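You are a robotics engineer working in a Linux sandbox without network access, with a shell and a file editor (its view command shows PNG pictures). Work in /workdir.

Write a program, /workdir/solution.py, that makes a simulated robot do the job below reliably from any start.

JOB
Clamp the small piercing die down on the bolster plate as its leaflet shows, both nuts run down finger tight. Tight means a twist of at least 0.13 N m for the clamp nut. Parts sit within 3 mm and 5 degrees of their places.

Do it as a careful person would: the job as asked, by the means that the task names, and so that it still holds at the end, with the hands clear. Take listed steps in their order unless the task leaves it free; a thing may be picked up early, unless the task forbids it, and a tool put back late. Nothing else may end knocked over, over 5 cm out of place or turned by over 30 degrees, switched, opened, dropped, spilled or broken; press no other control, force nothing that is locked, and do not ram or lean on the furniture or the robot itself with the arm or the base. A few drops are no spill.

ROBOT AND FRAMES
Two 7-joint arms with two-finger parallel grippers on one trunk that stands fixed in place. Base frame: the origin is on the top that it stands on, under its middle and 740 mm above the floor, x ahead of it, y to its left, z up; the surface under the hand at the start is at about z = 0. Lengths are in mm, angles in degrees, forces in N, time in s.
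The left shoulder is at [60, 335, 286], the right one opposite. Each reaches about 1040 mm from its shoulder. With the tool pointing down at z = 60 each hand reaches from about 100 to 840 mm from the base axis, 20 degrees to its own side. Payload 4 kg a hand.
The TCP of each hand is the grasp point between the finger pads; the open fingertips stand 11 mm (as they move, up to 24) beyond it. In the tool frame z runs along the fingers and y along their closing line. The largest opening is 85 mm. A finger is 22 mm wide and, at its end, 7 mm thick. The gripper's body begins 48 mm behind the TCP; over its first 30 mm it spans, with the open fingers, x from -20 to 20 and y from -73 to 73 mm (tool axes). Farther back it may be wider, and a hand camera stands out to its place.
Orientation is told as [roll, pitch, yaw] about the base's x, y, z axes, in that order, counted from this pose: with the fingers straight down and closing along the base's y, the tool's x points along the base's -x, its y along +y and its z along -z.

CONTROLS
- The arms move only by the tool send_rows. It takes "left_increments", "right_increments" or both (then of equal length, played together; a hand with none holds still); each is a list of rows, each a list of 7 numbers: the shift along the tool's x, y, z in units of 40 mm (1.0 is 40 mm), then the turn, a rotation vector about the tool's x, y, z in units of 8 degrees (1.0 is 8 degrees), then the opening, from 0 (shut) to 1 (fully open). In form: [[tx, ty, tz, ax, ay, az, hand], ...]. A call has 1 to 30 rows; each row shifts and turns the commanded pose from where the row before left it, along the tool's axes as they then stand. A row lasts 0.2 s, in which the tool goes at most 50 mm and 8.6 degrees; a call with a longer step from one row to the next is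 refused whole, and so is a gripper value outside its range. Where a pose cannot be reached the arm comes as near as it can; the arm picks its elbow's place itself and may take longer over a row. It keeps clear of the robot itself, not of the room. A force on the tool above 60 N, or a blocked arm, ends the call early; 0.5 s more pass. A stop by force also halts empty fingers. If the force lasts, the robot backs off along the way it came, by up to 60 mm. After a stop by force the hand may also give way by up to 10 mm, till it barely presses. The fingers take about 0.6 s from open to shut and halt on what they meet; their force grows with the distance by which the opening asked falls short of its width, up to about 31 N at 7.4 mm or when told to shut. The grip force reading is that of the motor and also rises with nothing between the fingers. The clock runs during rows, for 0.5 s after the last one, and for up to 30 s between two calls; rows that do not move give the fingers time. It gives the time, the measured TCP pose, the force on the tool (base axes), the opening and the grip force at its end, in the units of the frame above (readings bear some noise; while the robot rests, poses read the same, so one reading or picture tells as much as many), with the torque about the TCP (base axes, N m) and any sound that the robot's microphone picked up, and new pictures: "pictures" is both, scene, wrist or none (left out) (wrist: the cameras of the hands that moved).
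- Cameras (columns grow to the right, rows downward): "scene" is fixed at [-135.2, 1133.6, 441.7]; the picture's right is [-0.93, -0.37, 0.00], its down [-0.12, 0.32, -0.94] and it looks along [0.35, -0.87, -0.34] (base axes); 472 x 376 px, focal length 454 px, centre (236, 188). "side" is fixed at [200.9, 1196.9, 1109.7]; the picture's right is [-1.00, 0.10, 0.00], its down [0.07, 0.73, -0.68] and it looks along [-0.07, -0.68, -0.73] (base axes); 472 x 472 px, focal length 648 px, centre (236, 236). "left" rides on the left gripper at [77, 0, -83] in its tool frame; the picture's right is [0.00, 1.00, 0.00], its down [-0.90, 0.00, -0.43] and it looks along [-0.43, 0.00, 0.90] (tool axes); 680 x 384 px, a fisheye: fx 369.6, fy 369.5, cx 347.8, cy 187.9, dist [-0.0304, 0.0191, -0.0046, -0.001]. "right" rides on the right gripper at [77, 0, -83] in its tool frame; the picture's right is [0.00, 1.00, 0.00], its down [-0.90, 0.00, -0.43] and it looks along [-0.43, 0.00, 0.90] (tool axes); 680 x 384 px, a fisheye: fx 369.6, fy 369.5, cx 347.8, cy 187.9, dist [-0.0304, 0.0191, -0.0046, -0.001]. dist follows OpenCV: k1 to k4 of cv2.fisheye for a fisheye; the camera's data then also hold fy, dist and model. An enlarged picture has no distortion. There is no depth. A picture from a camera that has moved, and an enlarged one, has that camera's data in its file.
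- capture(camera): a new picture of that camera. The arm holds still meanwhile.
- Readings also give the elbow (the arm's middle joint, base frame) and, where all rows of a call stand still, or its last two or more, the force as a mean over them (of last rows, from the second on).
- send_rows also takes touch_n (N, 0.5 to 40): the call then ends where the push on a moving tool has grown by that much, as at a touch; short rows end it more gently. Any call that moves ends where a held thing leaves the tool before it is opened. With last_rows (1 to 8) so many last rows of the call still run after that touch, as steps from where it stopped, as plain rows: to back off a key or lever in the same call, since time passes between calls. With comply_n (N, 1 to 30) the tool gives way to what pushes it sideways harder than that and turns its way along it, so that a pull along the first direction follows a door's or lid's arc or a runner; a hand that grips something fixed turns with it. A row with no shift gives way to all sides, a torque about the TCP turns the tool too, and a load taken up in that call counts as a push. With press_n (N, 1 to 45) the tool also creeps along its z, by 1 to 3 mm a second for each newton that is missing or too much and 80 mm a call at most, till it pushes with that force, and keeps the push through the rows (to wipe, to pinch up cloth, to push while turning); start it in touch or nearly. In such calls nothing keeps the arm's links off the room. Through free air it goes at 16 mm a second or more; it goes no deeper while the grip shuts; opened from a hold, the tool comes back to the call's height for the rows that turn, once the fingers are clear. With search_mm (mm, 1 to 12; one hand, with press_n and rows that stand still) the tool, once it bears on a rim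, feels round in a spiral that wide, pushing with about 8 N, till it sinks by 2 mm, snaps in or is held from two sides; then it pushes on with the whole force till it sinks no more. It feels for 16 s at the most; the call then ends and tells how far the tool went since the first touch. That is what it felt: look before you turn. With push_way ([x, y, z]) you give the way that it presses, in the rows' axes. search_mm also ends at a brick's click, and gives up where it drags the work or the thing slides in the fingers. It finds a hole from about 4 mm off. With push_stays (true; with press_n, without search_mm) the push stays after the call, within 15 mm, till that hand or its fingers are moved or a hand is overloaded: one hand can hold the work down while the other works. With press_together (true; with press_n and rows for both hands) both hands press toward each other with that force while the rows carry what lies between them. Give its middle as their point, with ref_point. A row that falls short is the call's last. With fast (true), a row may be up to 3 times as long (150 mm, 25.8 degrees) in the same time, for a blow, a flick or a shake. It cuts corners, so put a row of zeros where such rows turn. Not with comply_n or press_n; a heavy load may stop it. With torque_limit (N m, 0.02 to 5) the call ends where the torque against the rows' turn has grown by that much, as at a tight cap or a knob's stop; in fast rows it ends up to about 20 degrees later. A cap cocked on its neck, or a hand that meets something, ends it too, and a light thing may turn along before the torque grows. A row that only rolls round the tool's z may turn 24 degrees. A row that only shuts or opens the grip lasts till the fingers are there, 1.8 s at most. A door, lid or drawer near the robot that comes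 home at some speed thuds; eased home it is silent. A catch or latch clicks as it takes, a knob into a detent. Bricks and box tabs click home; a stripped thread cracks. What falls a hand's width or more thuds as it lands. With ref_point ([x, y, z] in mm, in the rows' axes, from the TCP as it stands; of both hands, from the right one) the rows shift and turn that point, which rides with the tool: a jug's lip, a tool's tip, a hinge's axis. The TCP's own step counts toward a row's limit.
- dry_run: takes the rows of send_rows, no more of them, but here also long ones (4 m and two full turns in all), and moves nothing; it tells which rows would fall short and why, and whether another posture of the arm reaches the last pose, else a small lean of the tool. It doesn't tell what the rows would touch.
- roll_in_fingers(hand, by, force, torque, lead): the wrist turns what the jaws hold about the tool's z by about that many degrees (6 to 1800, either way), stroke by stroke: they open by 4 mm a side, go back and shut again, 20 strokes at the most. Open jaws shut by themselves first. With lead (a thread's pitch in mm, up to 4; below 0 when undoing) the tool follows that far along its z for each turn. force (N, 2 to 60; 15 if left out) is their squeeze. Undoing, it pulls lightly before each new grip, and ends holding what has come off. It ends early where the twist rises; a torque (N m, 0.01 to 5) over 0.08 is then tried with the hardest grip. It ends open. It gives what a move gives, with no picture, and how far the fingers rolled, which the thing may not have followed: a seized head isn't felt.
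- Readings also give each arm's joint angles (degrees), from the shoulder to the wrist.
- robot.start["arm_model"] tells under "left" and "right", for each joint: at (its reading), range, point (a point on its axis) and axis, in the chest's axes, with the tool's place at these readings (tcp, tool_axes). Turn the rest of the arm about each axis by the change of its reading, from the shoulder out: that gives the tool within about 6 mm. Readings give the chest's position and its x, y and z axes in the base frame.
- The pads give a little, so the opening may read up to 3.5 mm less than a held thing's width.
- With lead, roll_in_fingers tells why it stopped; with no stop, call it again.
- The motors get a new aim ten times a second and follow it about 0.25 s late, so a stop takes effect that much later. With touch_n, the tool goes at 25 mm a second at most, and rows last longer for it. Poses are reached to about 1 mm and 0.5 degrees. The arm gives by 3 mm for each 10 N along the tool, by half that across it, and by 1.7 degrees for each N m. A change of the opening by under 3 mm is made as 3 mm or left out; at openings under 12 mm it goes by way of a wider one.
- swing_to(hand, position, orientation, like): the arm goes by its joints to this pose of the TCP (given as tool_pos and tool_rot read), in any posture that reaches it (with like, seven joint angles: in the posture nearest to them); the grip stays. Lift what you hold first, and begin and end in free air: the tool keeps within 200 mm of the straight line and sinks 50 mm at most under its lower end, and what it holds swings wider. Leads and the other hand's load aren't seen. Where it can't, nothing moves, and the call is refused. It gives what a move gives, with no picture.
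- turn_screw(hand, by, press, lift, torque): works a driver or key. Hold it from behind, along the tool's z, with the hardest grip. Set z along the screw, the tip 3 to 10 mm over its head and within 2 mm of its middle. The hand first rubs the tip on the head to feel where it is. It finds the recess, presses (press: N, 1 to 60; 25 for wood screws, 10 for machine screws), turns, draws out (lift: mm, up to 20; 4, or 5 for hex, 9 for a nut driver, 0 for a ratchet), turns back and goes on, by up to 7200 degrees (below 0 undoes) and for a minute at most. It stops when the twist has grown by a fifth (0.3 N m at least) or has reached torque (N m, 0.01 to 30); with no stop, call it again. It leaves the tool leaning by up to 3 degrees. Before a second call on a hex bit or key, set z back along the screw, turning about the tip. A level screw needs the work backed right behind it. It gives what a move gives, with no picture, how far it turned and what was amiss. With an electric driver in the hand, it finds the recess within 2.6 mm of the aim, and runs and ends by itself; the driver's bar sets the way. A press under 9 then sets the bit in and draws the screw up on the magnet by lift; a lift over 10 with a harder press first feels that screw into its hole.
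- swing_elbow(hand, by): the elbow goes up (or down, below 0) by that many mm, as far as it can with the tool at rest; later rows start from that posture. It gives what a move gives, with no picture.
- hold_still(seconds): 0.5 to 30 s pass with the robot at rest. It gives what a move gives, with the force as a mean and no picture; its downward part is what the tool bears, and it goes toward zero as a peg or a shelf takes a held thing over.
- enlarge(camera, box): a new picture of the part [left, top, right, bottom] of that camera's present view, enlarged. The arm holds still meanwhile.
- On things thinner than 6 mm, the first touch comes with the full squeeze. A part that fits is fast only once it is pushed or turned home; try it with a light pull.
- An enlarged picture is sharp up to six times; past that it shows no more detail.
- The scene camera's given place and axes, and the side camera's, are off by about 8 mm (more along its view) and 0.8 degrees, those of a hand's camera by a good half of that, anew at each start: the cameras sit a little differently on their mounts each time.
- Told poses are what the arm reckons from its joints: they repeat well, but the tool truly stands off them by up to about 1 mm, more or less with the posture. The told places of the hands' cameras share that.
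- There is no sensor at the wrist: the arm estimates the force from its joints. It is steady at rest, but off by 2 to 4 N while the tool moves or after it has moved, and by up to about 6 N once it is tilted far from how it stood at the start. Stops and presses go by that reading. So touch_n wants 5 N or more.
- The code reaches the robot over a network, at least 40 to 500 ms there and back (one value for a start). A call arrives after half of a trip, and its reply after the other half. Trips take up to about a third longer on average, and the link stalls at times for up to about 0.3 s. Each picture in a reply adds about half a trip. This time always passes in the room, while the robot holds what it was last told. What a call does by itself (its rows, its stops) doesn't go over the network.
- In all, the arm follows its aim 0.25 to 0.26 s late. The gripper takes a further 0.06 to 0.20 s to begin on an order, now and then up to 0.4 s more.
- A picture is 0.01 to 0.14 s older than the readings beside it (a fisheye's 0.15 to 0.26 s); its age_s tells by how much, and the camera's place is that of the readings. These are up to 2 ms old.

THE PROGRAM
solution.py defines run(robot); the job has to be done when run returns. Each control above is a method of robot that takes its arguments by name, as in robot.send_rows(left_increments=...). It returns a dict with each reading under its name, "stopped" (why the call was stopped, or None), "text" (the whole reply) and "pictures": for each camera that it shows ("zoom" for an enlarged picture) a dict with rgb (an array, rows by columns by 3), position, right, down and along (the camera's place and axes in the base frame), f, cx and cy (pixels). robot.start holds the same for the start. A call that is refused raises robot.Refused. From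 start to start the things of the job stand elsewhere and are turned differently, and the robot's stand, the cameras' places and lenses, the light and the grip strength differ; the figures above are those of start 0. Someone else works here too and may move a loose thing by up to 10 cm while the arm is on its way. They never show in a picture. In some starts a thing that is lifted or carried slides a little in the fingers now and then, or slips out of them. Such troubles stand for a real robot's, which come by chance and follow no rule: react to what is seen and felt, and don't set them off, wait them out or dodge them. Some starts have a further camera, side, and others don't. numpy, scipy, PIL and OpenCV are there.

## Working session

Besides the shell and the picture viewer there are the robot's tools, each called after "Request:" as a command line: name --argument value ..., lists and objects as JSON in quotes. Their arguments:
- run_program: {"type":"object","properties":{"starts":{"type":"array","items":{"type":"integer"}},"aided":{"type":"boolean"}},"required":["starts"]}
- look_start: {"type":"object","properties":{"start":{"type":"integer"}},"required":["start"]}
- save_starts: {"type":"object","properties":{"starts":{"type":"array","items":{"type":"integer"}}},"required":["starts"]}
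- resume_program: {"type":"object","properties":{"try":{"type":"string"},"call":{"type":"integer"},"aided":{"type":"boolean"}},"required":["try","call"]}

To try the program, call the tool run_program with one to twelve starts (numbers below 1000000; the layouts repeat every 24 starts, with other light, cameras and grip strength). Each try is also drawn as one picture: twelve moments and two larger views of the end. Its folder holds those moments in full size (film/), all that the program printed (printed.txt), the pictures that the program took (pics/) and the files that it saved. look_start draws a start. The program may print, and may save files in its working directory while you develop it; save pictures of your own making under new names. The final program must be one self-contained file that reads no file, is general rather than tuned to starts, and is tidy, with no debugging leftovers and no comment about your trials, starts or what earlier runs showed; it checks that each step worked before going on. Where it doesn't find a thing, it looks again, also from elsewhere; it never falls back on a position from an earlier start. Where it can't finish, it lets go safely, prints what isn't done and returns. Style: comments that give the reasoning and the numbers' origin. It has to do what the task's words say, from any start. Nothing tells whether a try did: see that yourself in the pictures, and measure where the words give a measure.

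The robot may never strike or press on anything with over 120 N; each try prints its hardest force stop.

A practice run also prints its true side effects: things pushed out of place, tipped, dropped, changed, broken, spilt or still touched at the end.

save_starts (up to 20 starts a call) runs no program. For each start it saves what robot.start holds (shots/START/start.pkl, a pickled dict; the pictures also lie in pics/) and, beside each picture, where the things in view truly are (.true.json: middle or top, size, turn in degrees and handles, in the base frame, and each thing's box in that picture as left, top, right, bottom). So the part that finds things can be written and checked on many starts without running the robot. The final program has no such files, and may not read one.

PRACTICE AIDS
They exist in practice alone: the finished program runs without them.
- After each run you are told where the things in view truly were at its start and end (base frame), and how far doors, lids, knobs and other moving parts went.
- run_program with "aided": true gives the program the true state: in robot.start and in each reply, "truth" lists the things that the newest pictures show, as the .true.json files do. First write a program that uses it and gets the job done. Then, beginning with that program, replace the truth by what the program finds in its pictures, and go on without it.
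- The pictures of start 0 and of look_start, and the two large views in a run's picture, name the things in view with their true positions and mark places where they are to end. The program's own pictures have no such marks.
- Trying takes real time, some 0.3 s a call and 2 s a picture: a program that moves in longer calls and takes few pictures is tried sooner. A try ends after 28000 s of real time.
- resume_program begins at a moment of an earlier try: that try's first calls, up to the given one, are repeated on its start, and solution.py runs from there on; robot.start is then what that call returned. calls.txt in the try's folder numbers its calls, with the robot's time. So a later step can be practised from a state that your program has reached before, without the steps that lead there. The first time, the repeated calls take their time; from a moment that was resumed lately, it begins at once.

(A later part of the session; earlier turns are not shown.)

```bash
cd /workdir && wc -l src/* && ls dev runs | head -120
```

```text
  140 src/a_geometry.py
  130 src/b_shapes.py
  229 src/c_vision.py
  228 src/d_arm.py
  158 src/e_bench.py
  172 src/f_plan.py
  447 src/g_job.py
 1504 total
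dev:
base.py
build.sh
c14.py
e1.py
e2.py
e3.py
e4.py
e5.py
geo.py
geo_b.py
geo_p.py
load.py
mont.py
notes.py
resume.py
sum.py
t.py
t1.py
t10.py
t11.py
t12.py
t2.py
t3.py
t4.py
t5.py
t6.py
t7.py
t8.py
t9.py
tri.py

runs:
002_start1
004_start0
005_start0
006_start0
007_start0
008_start0
009_start0
010_start2
011_start1
011_start14
011_start17
011_start19
011_start23
011_start7
012_start27
012_start28
012_start29
012_start36
013_start3
014_start3
015_start3
016_start3
017_start3
018_start3
019_start3
020_start3
021_start14
022_start1
022_start14
022_start3
023_start14
024_start14
025_start12
025_start14
025_start16
025_start2
025_start3
025_start5
```

```bash
cd /workdir && cat src/a_geometry.py src/b_shapes.py
```

```text
"""Clamp the piercing die on the bolster plate, in the order of the leaflet.

Everything is found with the hand cameras by fitting the known outlines of the
parts to edges in the pictures.  Lengths are in mm, angles in degrees, forces
in N; a pose is a 4 x 4 matrix, in the base frame unless said otherwise.
"""
import contextlib
import itertools

import cv2
import numpy as np
from scipy.spatial.transform import Rotation

inv, norm = np.linalg.inv, np.linalg.norm


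class Trouble(Exception):
    """A step has not worked; the message says what was seen or felt."""


# ---------------------------------------------------------------- geometry

def pose(position=(0, 0, 0), rotation=np.eye(3)):
    matrix = np.eye(4)
    matrix[:3, :3], matrix[:3, 3] = rotation, position
    return matrix


def turn(vector):
    return Rotation.from_rotvec(vector, degrees=True).as_matrix()


def turn_vector(rotation):
    return Rotation.from_matrix(rotation[:3, :3]).as_rotvec(degrees=True)


def flat(x=0.0, y=0.0, z=0.0, yaw=0.0):
    return pose((x, y, z), turn([0, 0, yaw]))


def nudge(six):
    """A small change of pose: three shifts and a rotation vector."""
    return pose(six[:3], turn(six[3:6]))


def raised(matrix, height):
    return flat(z=height) @ matrix


def apply(matrix, points):
    return np.asarray(points, float) @ matrix[:3, :3].T + matrix[:3, 3]


def yaw_of(matrix):
    return np.degrees(np.arctan2(matrix[1, 0], matrix[0, 0]))


def tilt_of(matrix):
    """Angle between the z axis of a pose and the vertical."""
    return np.degrees(np.arccos(min(1.0, abs(matrix[2, 2]))))


def apart(first, second):
    """Distance between two poses as seen from above."""
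    return norm(first[:2, 3] - second[:2, 3])


def wrap(angle, period=360.0):
    return (angle + period / 2) % period - period / 2


# Outlines are arrays of rows [x, y, z, tx, ty, tz]: points with their tangents.

def line(start, end, spacing=2.0):
    start, end = np.array(start, float), np.array(end, float)
    length = norm(end - start)
    count = max(1, round(length / spacing))
    points = start + np.outer((np.arange(count) + 0.5) / count, end - start)
    return np.c_[points, np.tile((end - start) / length, (count, 1))]


def arc(x, y, z, radius, first=0.0, last=360.0, spacing=1.2):
    count = round(np.radians(last - first) * radius / spacing)
    angle = np.radians(first + (last - first) * (np.arange(count) + 0.5) / count)
    cos, sin, zero = np.cos(angle), np.sin(angle), np.zeros(count)
    return np.c_[x + radius * cos, y + radius * sin, z + zero, -sin, cos, zero]


def polygon(corners, z, spacing=2.0):
    return np.vstack([line((*a, z), (*b, z), spacing)
                      for a, b in zip(corners, np.roll(corners, -1, axis=0))])


def uprights(corners, bottom, top, spacing=2.0):
    return np.vstack([line((*corner, bottom), (*corner, top), spacing) for corner in corners])


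def oblong(half_x, half_y, cut=0.0):
    """Corners of a rectangle, anticlockwise, with its corners cut off if asked."""
    if not cut:
        return np.array([(half_x, half_y), (-half_x, half_y), (-half_x, -half_y), (half_x, -half_y)])
    half = [(half_x, half_y - cut), (half_x - cut, half_y), (cut - half_x, half_y), (-half_x, half_y - cut)]
    return np.vstack([half, -np.array(half)])


def regular(radius, sides=16):
    angle = np.radians(np.arange(sides) * 360.0 / sides)
    return radius * np.c_[np.cos(angle), np.sin(angle)]


def prism(corners, bottom, top, at=(0, 0)):
    """A convex upright solid as rows [nx, ny, nz, d]; inside, n . p <= d."""
    corners = np.asarray(corners, float) + at
    side = np.roll(corners, -1, axis=0) - corners
    normals = side[:, ::-1] * [1, -1] / norm(side, axis=1)[:, None]
    walls = np.c_[normals, np.zeros(len(corners)), (normals * corners).sum(axis=1)]
    return np.vstack([walls, [0, 0, 1, top], [0, 0, -1, -bottom]])


def moved_solids(matrix, solids):
    moved = []
    for solid in solids:
        normals = solid[:, :3] @ matrix[:3, :3].T
        moved.append(np.c_[normals, solid[:, 3] + normals @ matrix[:3, 3]])
    return moved


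def hidden(points, eye, solids, margin):
    """Which points an eye cannot see for the solids, each grown by the margin."""
    blocked = np.zeros(len(points), bool)
    for solid in solids:
        room = solid[:, 3] + margin - points @ solid[:, :3].T
        rate = (eye - points) @ solid[:, :3].T
        share = room / np.where(abs(rate) < 1e-9, 1e-9, rate)
        enters = np.where(rate <= -1e-9, share, 0).max(axis=1)
        leaves = np.where(rate > -1e-9, share, 1).min(axis=1)
        blocked |= enters < leaves
    return blocked


# ---------------------------------------------------------------- the things

class Shape:
    """A thing in its own frame: origin under its middle, x along it, z up.

    edges   the outlines that show in a picture; those at the height `level` are searched for
    posts   upright cylinders (x, y, radius, bottom, top), whose outline depends on the eye
    solids  convex bodies that hide what lies behind them
    size    length, width and height
    period  the turn after which it looks the same (0: round)
    hue     the colour of its top, and `paint`, some points that have that colour
    grips   (direction of closing, width there) for each way to take it
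    tip     height of the fingertips over its foot in a grip
    """

    def __init__(self, name, size, period, level, edges, solids, paint, hue="grey",
                 posts=(), grips=(), tip=0.0):
        self.name, self.size, self.period, self.level = name, np.array(size, float), period, level
        self.edges, self.solids, self.posts = np.vstack(edges), solids, posts
        self.hue, self.paint, self.grips, self.tip = hue, paint[:, :3], grips, tip
        self.radius = norm(self.size[:2]) / 2 if period else self.size[0] / 2
        self.height = self.size[2]
        self.middle = np.array([0, 0, self.height / 2])
        self.corners = self.middle + self.size * list(itertools.product((-0.5, 0.5), repeat=3))

    def outline(self, eye):
        """The edges that an eye at this point of the thing's frame can see."""
        edges = [self.edges]
        for x, y, radius, bottom, top in self.posts:
            away = eye[:2] - (x, y)
            spread = np.arccos(min(1.0, radius / norm(away)))
            for angle in np.arctan2(away[1], away[0]) + np.array([spread, -spread]):
                foot = (x + radius * np.cos(angle), y + radius * np.sin(angle))
                edges.append(line((*foot, bottom), (*foot, top)))
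        edges = np.vstack(edges)
        return edges[~hidden(edges[:, :3], eye, self.solids, -0.7)]

    def spheres(self, place):
        """Its top edges as spheres of no size, for keeping the hand clear of it."""
        points = apply(place, self.edges[self.edges[:, 2] > self.level - 2][::2, :3])
        return np.c_[points, np.zeros(len(points))]


# All sizes are those of the real parts.  Their edges are chamfered by about half
# a millimetre, so the outlines of top faces lie that much inside the full size.
SIGNS = [(a, b) for a in (1, -1) for b in (1, -1)]
PLATE_TOP, DOWEL_TOP, STUD_TOP = 24.0, 62.0, 101.0
DOWEL_X, DOWEL_Y, STUD_X, RING_X = 36.0, 20.0, 82.0, 140.0
PITCH = 1.75                           # M12 studs

BOLSTER = Shape(
    "bolster plate", (340, 120, PLATE_TOP), 180, PLATE_TOP,
    edges=[polygon(oblong(169.3, 26.15) + (0, side * 33.15), PLATE_TOP, 4.0) for side in (1, -1)]
    + [arc(a * RING_X, 0, PLATE_TOP, radius, 90 * b - 62, 90 * b + 62, 2.5)
       for a, b in SIGNS for radius in (20.4, 23.55)]
    + [arc(a * DOWEL_X, b * DOWEL_Y, DOWEL_TOP, 2.3) for a, b in SIGNS]
    + [arc(a * STUD_X, 0, STUD_TOP, 4.95) for a in (1, -1)],
    solids=[prism(regular(4), PLATE_TOP, DOWEL_TOP - 3, (a * DOWEL_X, b * DOWEL_Y)) for a, b in SIGNS]
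    + [prism(regular(6), PLATE_TOP, STUD_TOP - 1, (a * STUD_X, 0)) for a in (1, -1)],
    paint=polygon(oblong(100, 45), PLATE_TOP, 20),
    posts=[(a * DOWEL_X, b * DOWEL_Y, 3.95, PLATE_TOP + 4, DOWEL_TOP - 6) for a, b in SIGNS]
    + [(a * STUD_X, 0, 5.9, PLATE_TOP + 4, STUD_TOP - 3) for a in (1, -1)])

RISER = Shape(
    "riser block", (68, 22, 26), 180, 26,
    edges=[polygon(oblong(33.5, 10.5), 26), polygon(oblong(34, 11), 0.5), uprights(oblong(33.8, 10.8), 1, 25)]
    + [arc(x, 0, 26, 4.95) for x in (20, -20)],
    solids=[prism(oblong(34, 11), 0, 26)], paint=polygon(oblong(30, 7.5), 26, 5),
    grips=[(90, 22), (270, 22), (0, 68), (180, 68)], tip=4)

DIE = Shape(
    "piercing die", (124, 56, 29), 180, 12,
    edges=[polygon(oblong(61.7, 27.6, 3), 12), polygon(oblong(26.5, 24.5, 2), 29), arc(0, 0, 29, 8.2)]
    + [arc(a * DOWEL_X, b * DOWEL_Y, 12, 4.8) for a, b in SIGNS]
    + [arc(a * 18, b * 16, 29, 3.85) for a, b in SIGNS],
    solids=[prism(oblong(62, 28), 0, 12), prism(oblong(27, 25), 0, 29)],
    hue="yellow", paint=np.vstack([arc(x, 0, 12, 8, spacing=4) for x in (50, -50)]),
    grips=[(90, 50), (270, 50), (0, 54), (180, 54)], tip=14)      # by the block, over the shoe

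HEEL = Shape(
    "heel block", (36, 36, 38), 0, 37,
    edges=[arc(0, 0, 38, 17.0), arc(0, 0, 37, 17.9), arc(0, 0, 1, 17.9)],
    solids=[prism(regular(18, 24), 0, 37)], posts=[(0, 0, 17.95, 3, 35)],
    hue="red", paint=arc(0, 0, 38, 12, spacing=4),
    grips=[(angle, 36) for angle in range(0, 360, 15)], tip=10)

STRAP = Shape(
    "hairpin strap", (110, 34, 12), 360, 12,                      # its bend is at +x
    edges=[edge for z, radius in ((12, 16.4), (12, 7.6), (0.5, 17), (0.5, 7))
           for edge in (arc(38, 0, z, radius, -90, 90, 2.0), line((-54.6, radius, z), (38, radius, z)),
                        line((-54.6, -radius, z), (38, -radius, z)))]
    + [line((-54.6, side * 7.6, 12), (-54.6, side * 16.4, 12), 1.0) for side in (1, -1)],
    solids=[prism(oblong(49, 5), -1, 12, (-6, y)) for y in (12, -12)]
    + [prism(regular(5, 8), -1, 12, at) for at in arc(38, 0, 0, 12, -90, 90, 4)[:, :2]],
    paint=polygon(oblong(45, 12), 12, 10),
    grips=[(90, 34), (270, 34)], tip=1.5)

WASHER = Shape(
    "clamp washer", (32, 32, 6), 0, 6,
    edges=[arc(0, 0, 5.8, 15.7), arc(0, 0, 5.8, 6.85, spacing=0.8)],
    solids=[prism(regular(16, 24), 0, 6)], paint=arc(0, 0, 6, 11, spacing=4),
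    grips=[(angle, 32) for angle in range(0, 360, 15)], tip=1)

NUT = Shape(
    "clamp nut", (22, 19, 18), 60, 18,                            # a corner is at +x
    edges=[polygon(regular(radius, 6), z, 1.2) for z, radius in ((18, 10.1), (16.7, 11.1), (1.2, 11.1))]
    + [arc(0, 0, z, radius, spacing=0.8) for z, radius in ((18, 7.35), (16.6, 6.4))]
    + [uprights(regular(11.1, 6), 1.2, 16.7, 1.2)],
    solids=[prism(regular(10.97, 6), 0, 16.6)], hue="yellow", paint=arc(0, 0, 18, 8.3, spacing=3),
    # Across the flats, or somewhat askew where there is no room for that.
    grips=[(angle, 21.94 * np.cos(np.radians(wrap(angle, 60)))) for angle in range(0, 360, 10) if angle % 60],
    tip=3)

# Each washer lies on a rib of this rest, so that fingers can reach below it.
REST = Shape(
    "washer rest", (100, 40, 12), 180, 12,
    edges=[polygon(oblong(7, 20) + (x, 0), 12, 1.0) for x in (27, -27)],
    solids=[prism(oblong(7, 20), 0, 12, (x, 0)) for x in (27, -27)], paint=arc(0, 0, 4, 8))
REST_FLOOR, RIB_SPACING = 4.0, 54.0

# The sheet of the job next door overhangs its stand at the height of the hand's knuckles.
BLANK = Shape(
    "trial blank", (185, 120, 41), 180, 41,
    edges=[polygon(oblong(92.5, 60), 41, 4.0)], solids=[prism(oblong(92.5, 60), 0, 41)],
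    paint=polygon(oblong(70, 40), 41, 20))

# The leaflet is a board that leans back from its foot.
LEAFLET_WIDTH, LEAFLET_DEPTH, LEAFLET_HEIGHT = 420.0, 193.0, 265.0
```

```bash
cd /workdir && cat src/c_vision.py
```

```text
# ---------------------------------------------------------------- seeing

# Brightness, red against green and yellow against blue.  The bench is green and the
# steel is not, so the second finds edges where both are equally bright.
OPPONENTS = np.array([[0.58, 1.75, 0.5], [0.58, -1.75, 0.5], [0.58, 0.0, -1.0]], np.float32)


class Shot:
    """An enlarged picture (a plain pinhole view) and where the hand stood for it."""

    def __init__(self, picture, tool, mount, fingers):
        self.rgb = picture["rgb"].astype(np.float32)
        # The lens blurs light, not pixel values: only in linear light is an edge where it is steepest.
        self.light = cv2.GaussianBlur((self.rgb / 255) ** 2.2, (0, 0), 1.0) @ OPPONENTS
        self.focal = picture["f"]
        self.centre = np.array([picture["cx"], picture["cy"]]) - 0.5    # counted from pixel middles
        self.tool, self.mount = tool, mount
        self.screens = moved_solids(tool, fingers)      # whatever is known to block the view

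    @property
    def camera(self):
        return self.tool @ self.mount

    def pixels(self, seen):
        """Pixels of points given in the camera's frame."""
        return self.centre + self.focal * seen[..., :2] / np.maximum(seen[..., 2:], 1.0)

    def inside(self, pixels, border):
        return ((pixels > border) & (pixels < np.array(self.rgb.shape[1::-1]) - 1 - border)).all(axis=-1)

    def grain(self, point):
        """Millimetres to a pixel at a point."""
        return max(apply(inv(self.camera), point)[2], 60.0) / self.focal

    def plan_view(self, level, low, high, step):
        """The picture laid out on a level plane (rows along y), and where that is valid."""
        x, y = np.meshgrid(np.arange(low[0], high[0], step), np.arange(low[1], high[1], step))
        points = np.dstack([x, y, np.full(x.shape, level)])
        pixels = self.pixels(apply(inv(self.camera), points)).astype(np.float32)
        blur = max(0.6, 0.45 * step / self.grain(points[len(x) // 2, x.shape[1] // 2]))
        view = cv2.remap(cv2.GaussianBlur(self.rgb, (0, 0), blur), pixels, None, cv2.INTER_LINEAR)
        some = points[::4, ::4]
        free = ~hidden(some.reshape(-1, 3), self.camera[:3, 3], self.screens, 1.5).reshape(some.shape[:2])
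        free = np.kron(free, np.ones((4, 4), bool))[:len(x), :x.shape[1]]
        return view, free & self.inside(pixels, 2) & (norm(points - self.camera[:3, 3], axis=2) < 620)

    def hues(self, points):
        """The colour at each point that is in view: "red", "yellow" or "grey"."""
        pixels = self.pixels(apply(inv(self.camera), points))
        pixels = pixels[self.inside(pixels, 0) & ~hidden(points, self.camera[:3, 3], self.screens, 0)]
        red, green, blue = np.log(self.rgb[tuple(np.round(pixels[:, ::-1]).astype(int).T)] + 6).T
        # Paint and brass have about twice as much red as blue, or 1.5 times in glare; no colour
        # cast comes near that.  Green goes with the blue in red paint, with the red in the others.
        return np.where(red - blue < 0.33, "grey", np.where(red - green > 1.5 * (green - blue), "red", "yellow"))

    def edges_across(self, pixels, normals, reach):
        """Along each normal: the offset in pixels of the best edge within reach, and its strength."""
        offsets = np.arange(-reach - 1, reach + 1.01, 0.5)
        tangents = normals[:, ::-1] * [1, -1]
        across = pixels[:, None] + normals[:, None] * offsets[:, None]
        profile = np.mean([cv2.remap(self.light, (across + k * tangents[:, None]).astype(np.float32),
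                                     None, cv2.INTER_CUBIC) for k in (-2, 0, 2)], axis=0)
        slope = norm(profile[:, 2:] - profile[:, :-2], axis=2)
        before, middle, after = slope[:, :-2], slope[:, 1:-1], slope[:, 2:]
        # Steps are weighed against the brightness, so that edges in shadow count too.
        peaks = middle * ((middle > before) & (middle >= after)) / (abs(profile[:, 2:-2, 0]) + 0.01) ** 0.75
        offsets = offsets[2:-2]
        best = np.arange(len(peaks)), np.argmax(peaks * np.exp(-(offsets / reach) ** 2), axis=1)
        bend = np.minimum(before[best] - 2 * middle[best] + after[best], -1e-9)
        return offsets[best[1]] + np.clip(0.25 * (before[best] - after[best]) / bend, -0.5, 0.5), peaks[best]


def edge_field(view, valid):
    """Edge directions as doubled angles: unit length at clear edges of either sign, else short.

    Steel shows dark or bright as the glare falls, so only directions can be relied on.
    """
    image = np.log(view + 12) @ OPPONENTS
    dx, dy = (cv2.Sobel(image, cv2.CV_32F, *order) / 8 for order in ((1, 0), (0, 1)))
    field = np.dstack([(dx * dx - dy * dy).sum(axis=2), 2 * (dx * dy).sum(axis=2)])
    power = norm(field, axis=2)
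    valid = cv2.erode(valid.astype(np.uint8), np.ones((3, 3))) > 0
    floor = max(6 * np.median(power[valid]), 4e-4) if valid.any() else 1.0     # well over the grain
    return (field * (valid / (power + floor))[..., None]).astype(np.float32)


def search(shot, shape, low, high, step, floor=0.0, count=4):
    """The best places of an upright shape with its middle between two corners: [(score, pose)]."""
    pad = int(shape.radius / step) + 3
    low, high = np.array(low, float), np.array(high, float)
    field = edge_field(*shot.plan_view(floor + shape.level, low - pad * step, high + pad * step, step))
    edges = shape.edges[abs(shape.edges[:, 2] - shape.level) < 0.5]
    # Each turn tried moves the far end by at most two grid steps from the one before.
    turns = np.linspace(0, shape.period, int(np.radians(shape.period) * shape.radius / (2 * step)) + 1, False)
    score = np.full(np.array(field.shape[:2]) - 2 * pad, -1.0, np.float32)
    yaws, found = np.zeros_like(score), []
    for yaw in turns:
        points, tangents = apply(flat(yaw=yaw), edges[:, :3]), apply(flat(yaw=yaw), edges[:, 3:])
        doubled = 2 * np.arctan2(tangents[:, 0], -tangents[:, 1])
        template = np.zeros((2 * pad + 1, 2 * pad + 1, 2), np.float32)
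        cells = np.round(points[:, :2] / step).astype(int) + pad
        np.add.at(template, (cells[:, 1], cells[:, 0]), np.c_[np.cos(doubled), np.sin(doubled)] / len(edges))
        match = cv2.matchTemplate(field, template, cv2.TM_CCORR)
        yaws[match > score] = yaw
        score = np.maximum(score, match)
    for _ in range(count):
        row, column = np.unravel_index(np.argmax(score), score.shape)
        found.append((float(score[row, column]), flat(*(low + step * np.array([column, row])), floor,
                                                      yaws[row, column])))
        cv2.circle(score, (int(column), int(row)), int(0.45 * shape.size[1] / step) + 1, -1.0, -1)
    return found


def align(shots, shape, arrange, spread, reaches):
    """Fit a shape's outline to the edges in some shots.

    arrange(x, shot) gives the poses of thing and camera for the unknowns x, which start
    at zero and are expected within `spread`.  Edges are sought within each of the
    `reaches` (mm) in turn.  Returns x and the share of the outline that found an edge.
    """
    spread = np.array(spread, float)
    x = np.zeros(len(spread))

    def project(x, shot, points):
        thing, camera = arrange(x, shot)
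        return shot.pixels(apply(inv(camera) @ thing, points))

    for reach in reaches:
        slopes, misses, scales, tried = [], [], [], 0
        for shot in shots:
            thing, camera = arrange(x, shot)
            edges = shape.outline(apply(inv(thing), camera[:3, 3]))
            grain = shot.grain(apply(thing, shape.middle))
            span = float(np.ceil(max(2.0, reach / grain)))
            edges = edges[shot.inside(project(x, shot, edges[:, :3]), span + 4)
                          & ~hidden(apply(thing, edges[:, :3]), camera[:3, 3], shot.screens, 0.6)]
            if not len(edges):
                continue
            pixels = project(x, shot, edges[:, :3])
            normals = (project(x, shot, edges[:, :3] + 0.1 * edges[:, 3:]) - pixels)[:, ::-1] * [1, -1]
            normals /= norm(normals, axis=1)[:, None] + 1e-9
            offset, strength = shot.edges_across(pixels, normals, span)
            clear = strength > 0.03
            slope = [((project(x + 0.01 * unit, shot, edges[:, :3]) - pixels) * normals).sum(axis=1) * 100
                     for unit in np.eye(len(x))]
            # An edge is good to half a pixel or half its chamfer, whichever is more.
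            noise = max(0.5, 0.25 / grain)
            slopes.append(np.transpose(slope)[clear] / noise)
            misses.append(offset[clear] / noise)
            scales.append(np.full(clear.sum(), max(1.0, span / noise / 3)))
            tried += len(edges)
        if tried < 12:
            return x, 0.0
        slopes, misses, scales = np.vstack(slopes), np.concatenate(misses), np.concatenate(scales)
        change = np.zeros(len(x))
        for _ in range(6):
            # Outliers fade out, and neighbours err alike, so about eight points count as one.
            weight = 1 / (1 + ((misses - slopes @ change) / scales) ** 2) ** 2 / (8 * scales ** 2)
            change = np.linalg.solve(slopes.T * weight @ slopes + np.diag(spread ** -2.0),
                                     slopes.T * weight @ misses - x / spread ** 2)
        x = x + change
    return x, float((abs(misses - slopes @ change) < 1.8).sum() / tried)


def refine(shots, shape, guess, spread, reaches=(3, 2, 1.2, 0.8)):
    """The pose of a thing near a guess, and the share of its outline that was seen there."""
    middle = pose(shape.middle)
    x, share = align(shots, shape, lambda x, shot: (guess @ middle @ nudge(x) @ inv(middle), shot.camera),
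                     spread, reaches)
    return guess @ middle @ nudge(x) @ inv(middle), share


ON_TABLE = (3, 3, 0.01, 0.01, 0.01, 4)      # spread of a pose that is known to stand level
ANYHOW = (4, 4, 6, 8, 8, 4)                 # and of one that may have fallen on something


def best_fit(shots, shape, guess, spread=ON_TABLE, reaches=(3, 2, 1.2, 0.8)):
    """Like refine.  A strap's top can be as dull as the bench, and the search then takes its
    lower edges for its upper ones; so it is also tried a little aside, and end for end."""
    guesses = [guess]
    if shape is STRAP:
        guesses = [guess @ flat(x, y, 0, yaw) for yaw in (0, 180)
                   for x, y in ((0, 0), (0, 8), (0, -8), (8, 0), (-8, 0))]
    return max((refine(shots, shape, guess, spread, reaches) for guess in guesses), key=lambda fit: fit[1])


def right_colour(shot, shape, place):
    """Whether a thing there has the shape's colour, and a coloured one ends where it should."""
    own = shot.hues(apply(place, shape.paint))
    if not len(own) or (own == shape.hue).mean() < 0.6:
        return False
    around = shot.hues(apply(place, arc(0, 0, shape.level, 1.6 * shape.radius + 6, spacing=6)[:, :3]))
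    return shape.hue == "grey" or (around == shape.hue).sum() < 0.4 * len(around)


def find_leaflet(shots):
    """The middle of the leaflet's foot, x pointing behind it: a white strip that ends at dark bench."""
    step, pad = 3.0, np.array([24, 90])
    low, high = np.array([400.0, 0.0]), np.array([620.0, 420.0])
    views = [shot.plan_view(2.0, low - pad * step, high + pad * step, step) for shot in shots]
    white = sum(valid * np.clip(np.log(view.min(axis=2) / 60 + 0.01), 0, 0.8) for view, valid in views)
    white = (white / np.maximum(sum(valid for _, valid in views), 1)).astype(np.float32)
    grid = np.dstack(np.meshgrid(*(step * np.arange(-n, n + 1) for n in pad), 0))
    best = (-np.inf, None)
    for yaw in np.arange(-14, 14.1, 1.0):
        x, y, _ = np.moveaxis(abs(apply(flat(yaw=-yaw), grid) * [1, 1, 0] + [100, 0, 0]), 2, 0)
        behind, before, within = abs(x - 106) < 5, abs(x - 94) < 5, y < LEAFLET_WIDTH / 2
        template = (behind & within) * 1.0 - (before & within) - (behind & ~within & (y < 250))
        _, score, _, cell = cv2.minMaxLoc(cv2.matchTemplate(
            white, (template / (behind & within).sum()).astype(np.float32), cv2.TM_CCORR))
        best = max(best, (score, flat(*(low + step * np.array(cell)), 0, yaw)), key=lambda pair: pair[0])
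    return best


def calibrate(shots, guess):
    """The camera's place on the hand and the bolster's pose, from views of it at several yaws.

    An error of the mount turns with the hand, an error of the bolster's pose does not.
    Returns both and the share of the outline that fits them.
    """
    finds = [search(shot, BOLSTER, guess[:2, 3] - 24, guess[:2, 3] + 24, 2.0, count=1)[0][1] for shot in shots]
    yaw = yaw_of(guess) + np.median([wrap(yaw_of(find) - yaw_of(guess), 180) for find in finds])
    guess = flat(*np.mean(finds, axis=0)[:2, 3], 0, yaw)
    spread = (4, 4, 4, 0.6, 0.6, 0.6) + (3, 3, 0.3, 0.1, 0.1, 1.5)      # the bench top is at z = 0
    x, share = align(shots, BOLSTER, lambda x, shot: (guess @ nudge(x[6:]), shot.tool @ CAMERA @ nudge(x[:6])),
                     spread, (9, 7, 5, 4, 3, 2, 1.2, 0.8))
    return CAMERA @ nudge(x[:6]), guess @ nudge(x[6:]), share
```

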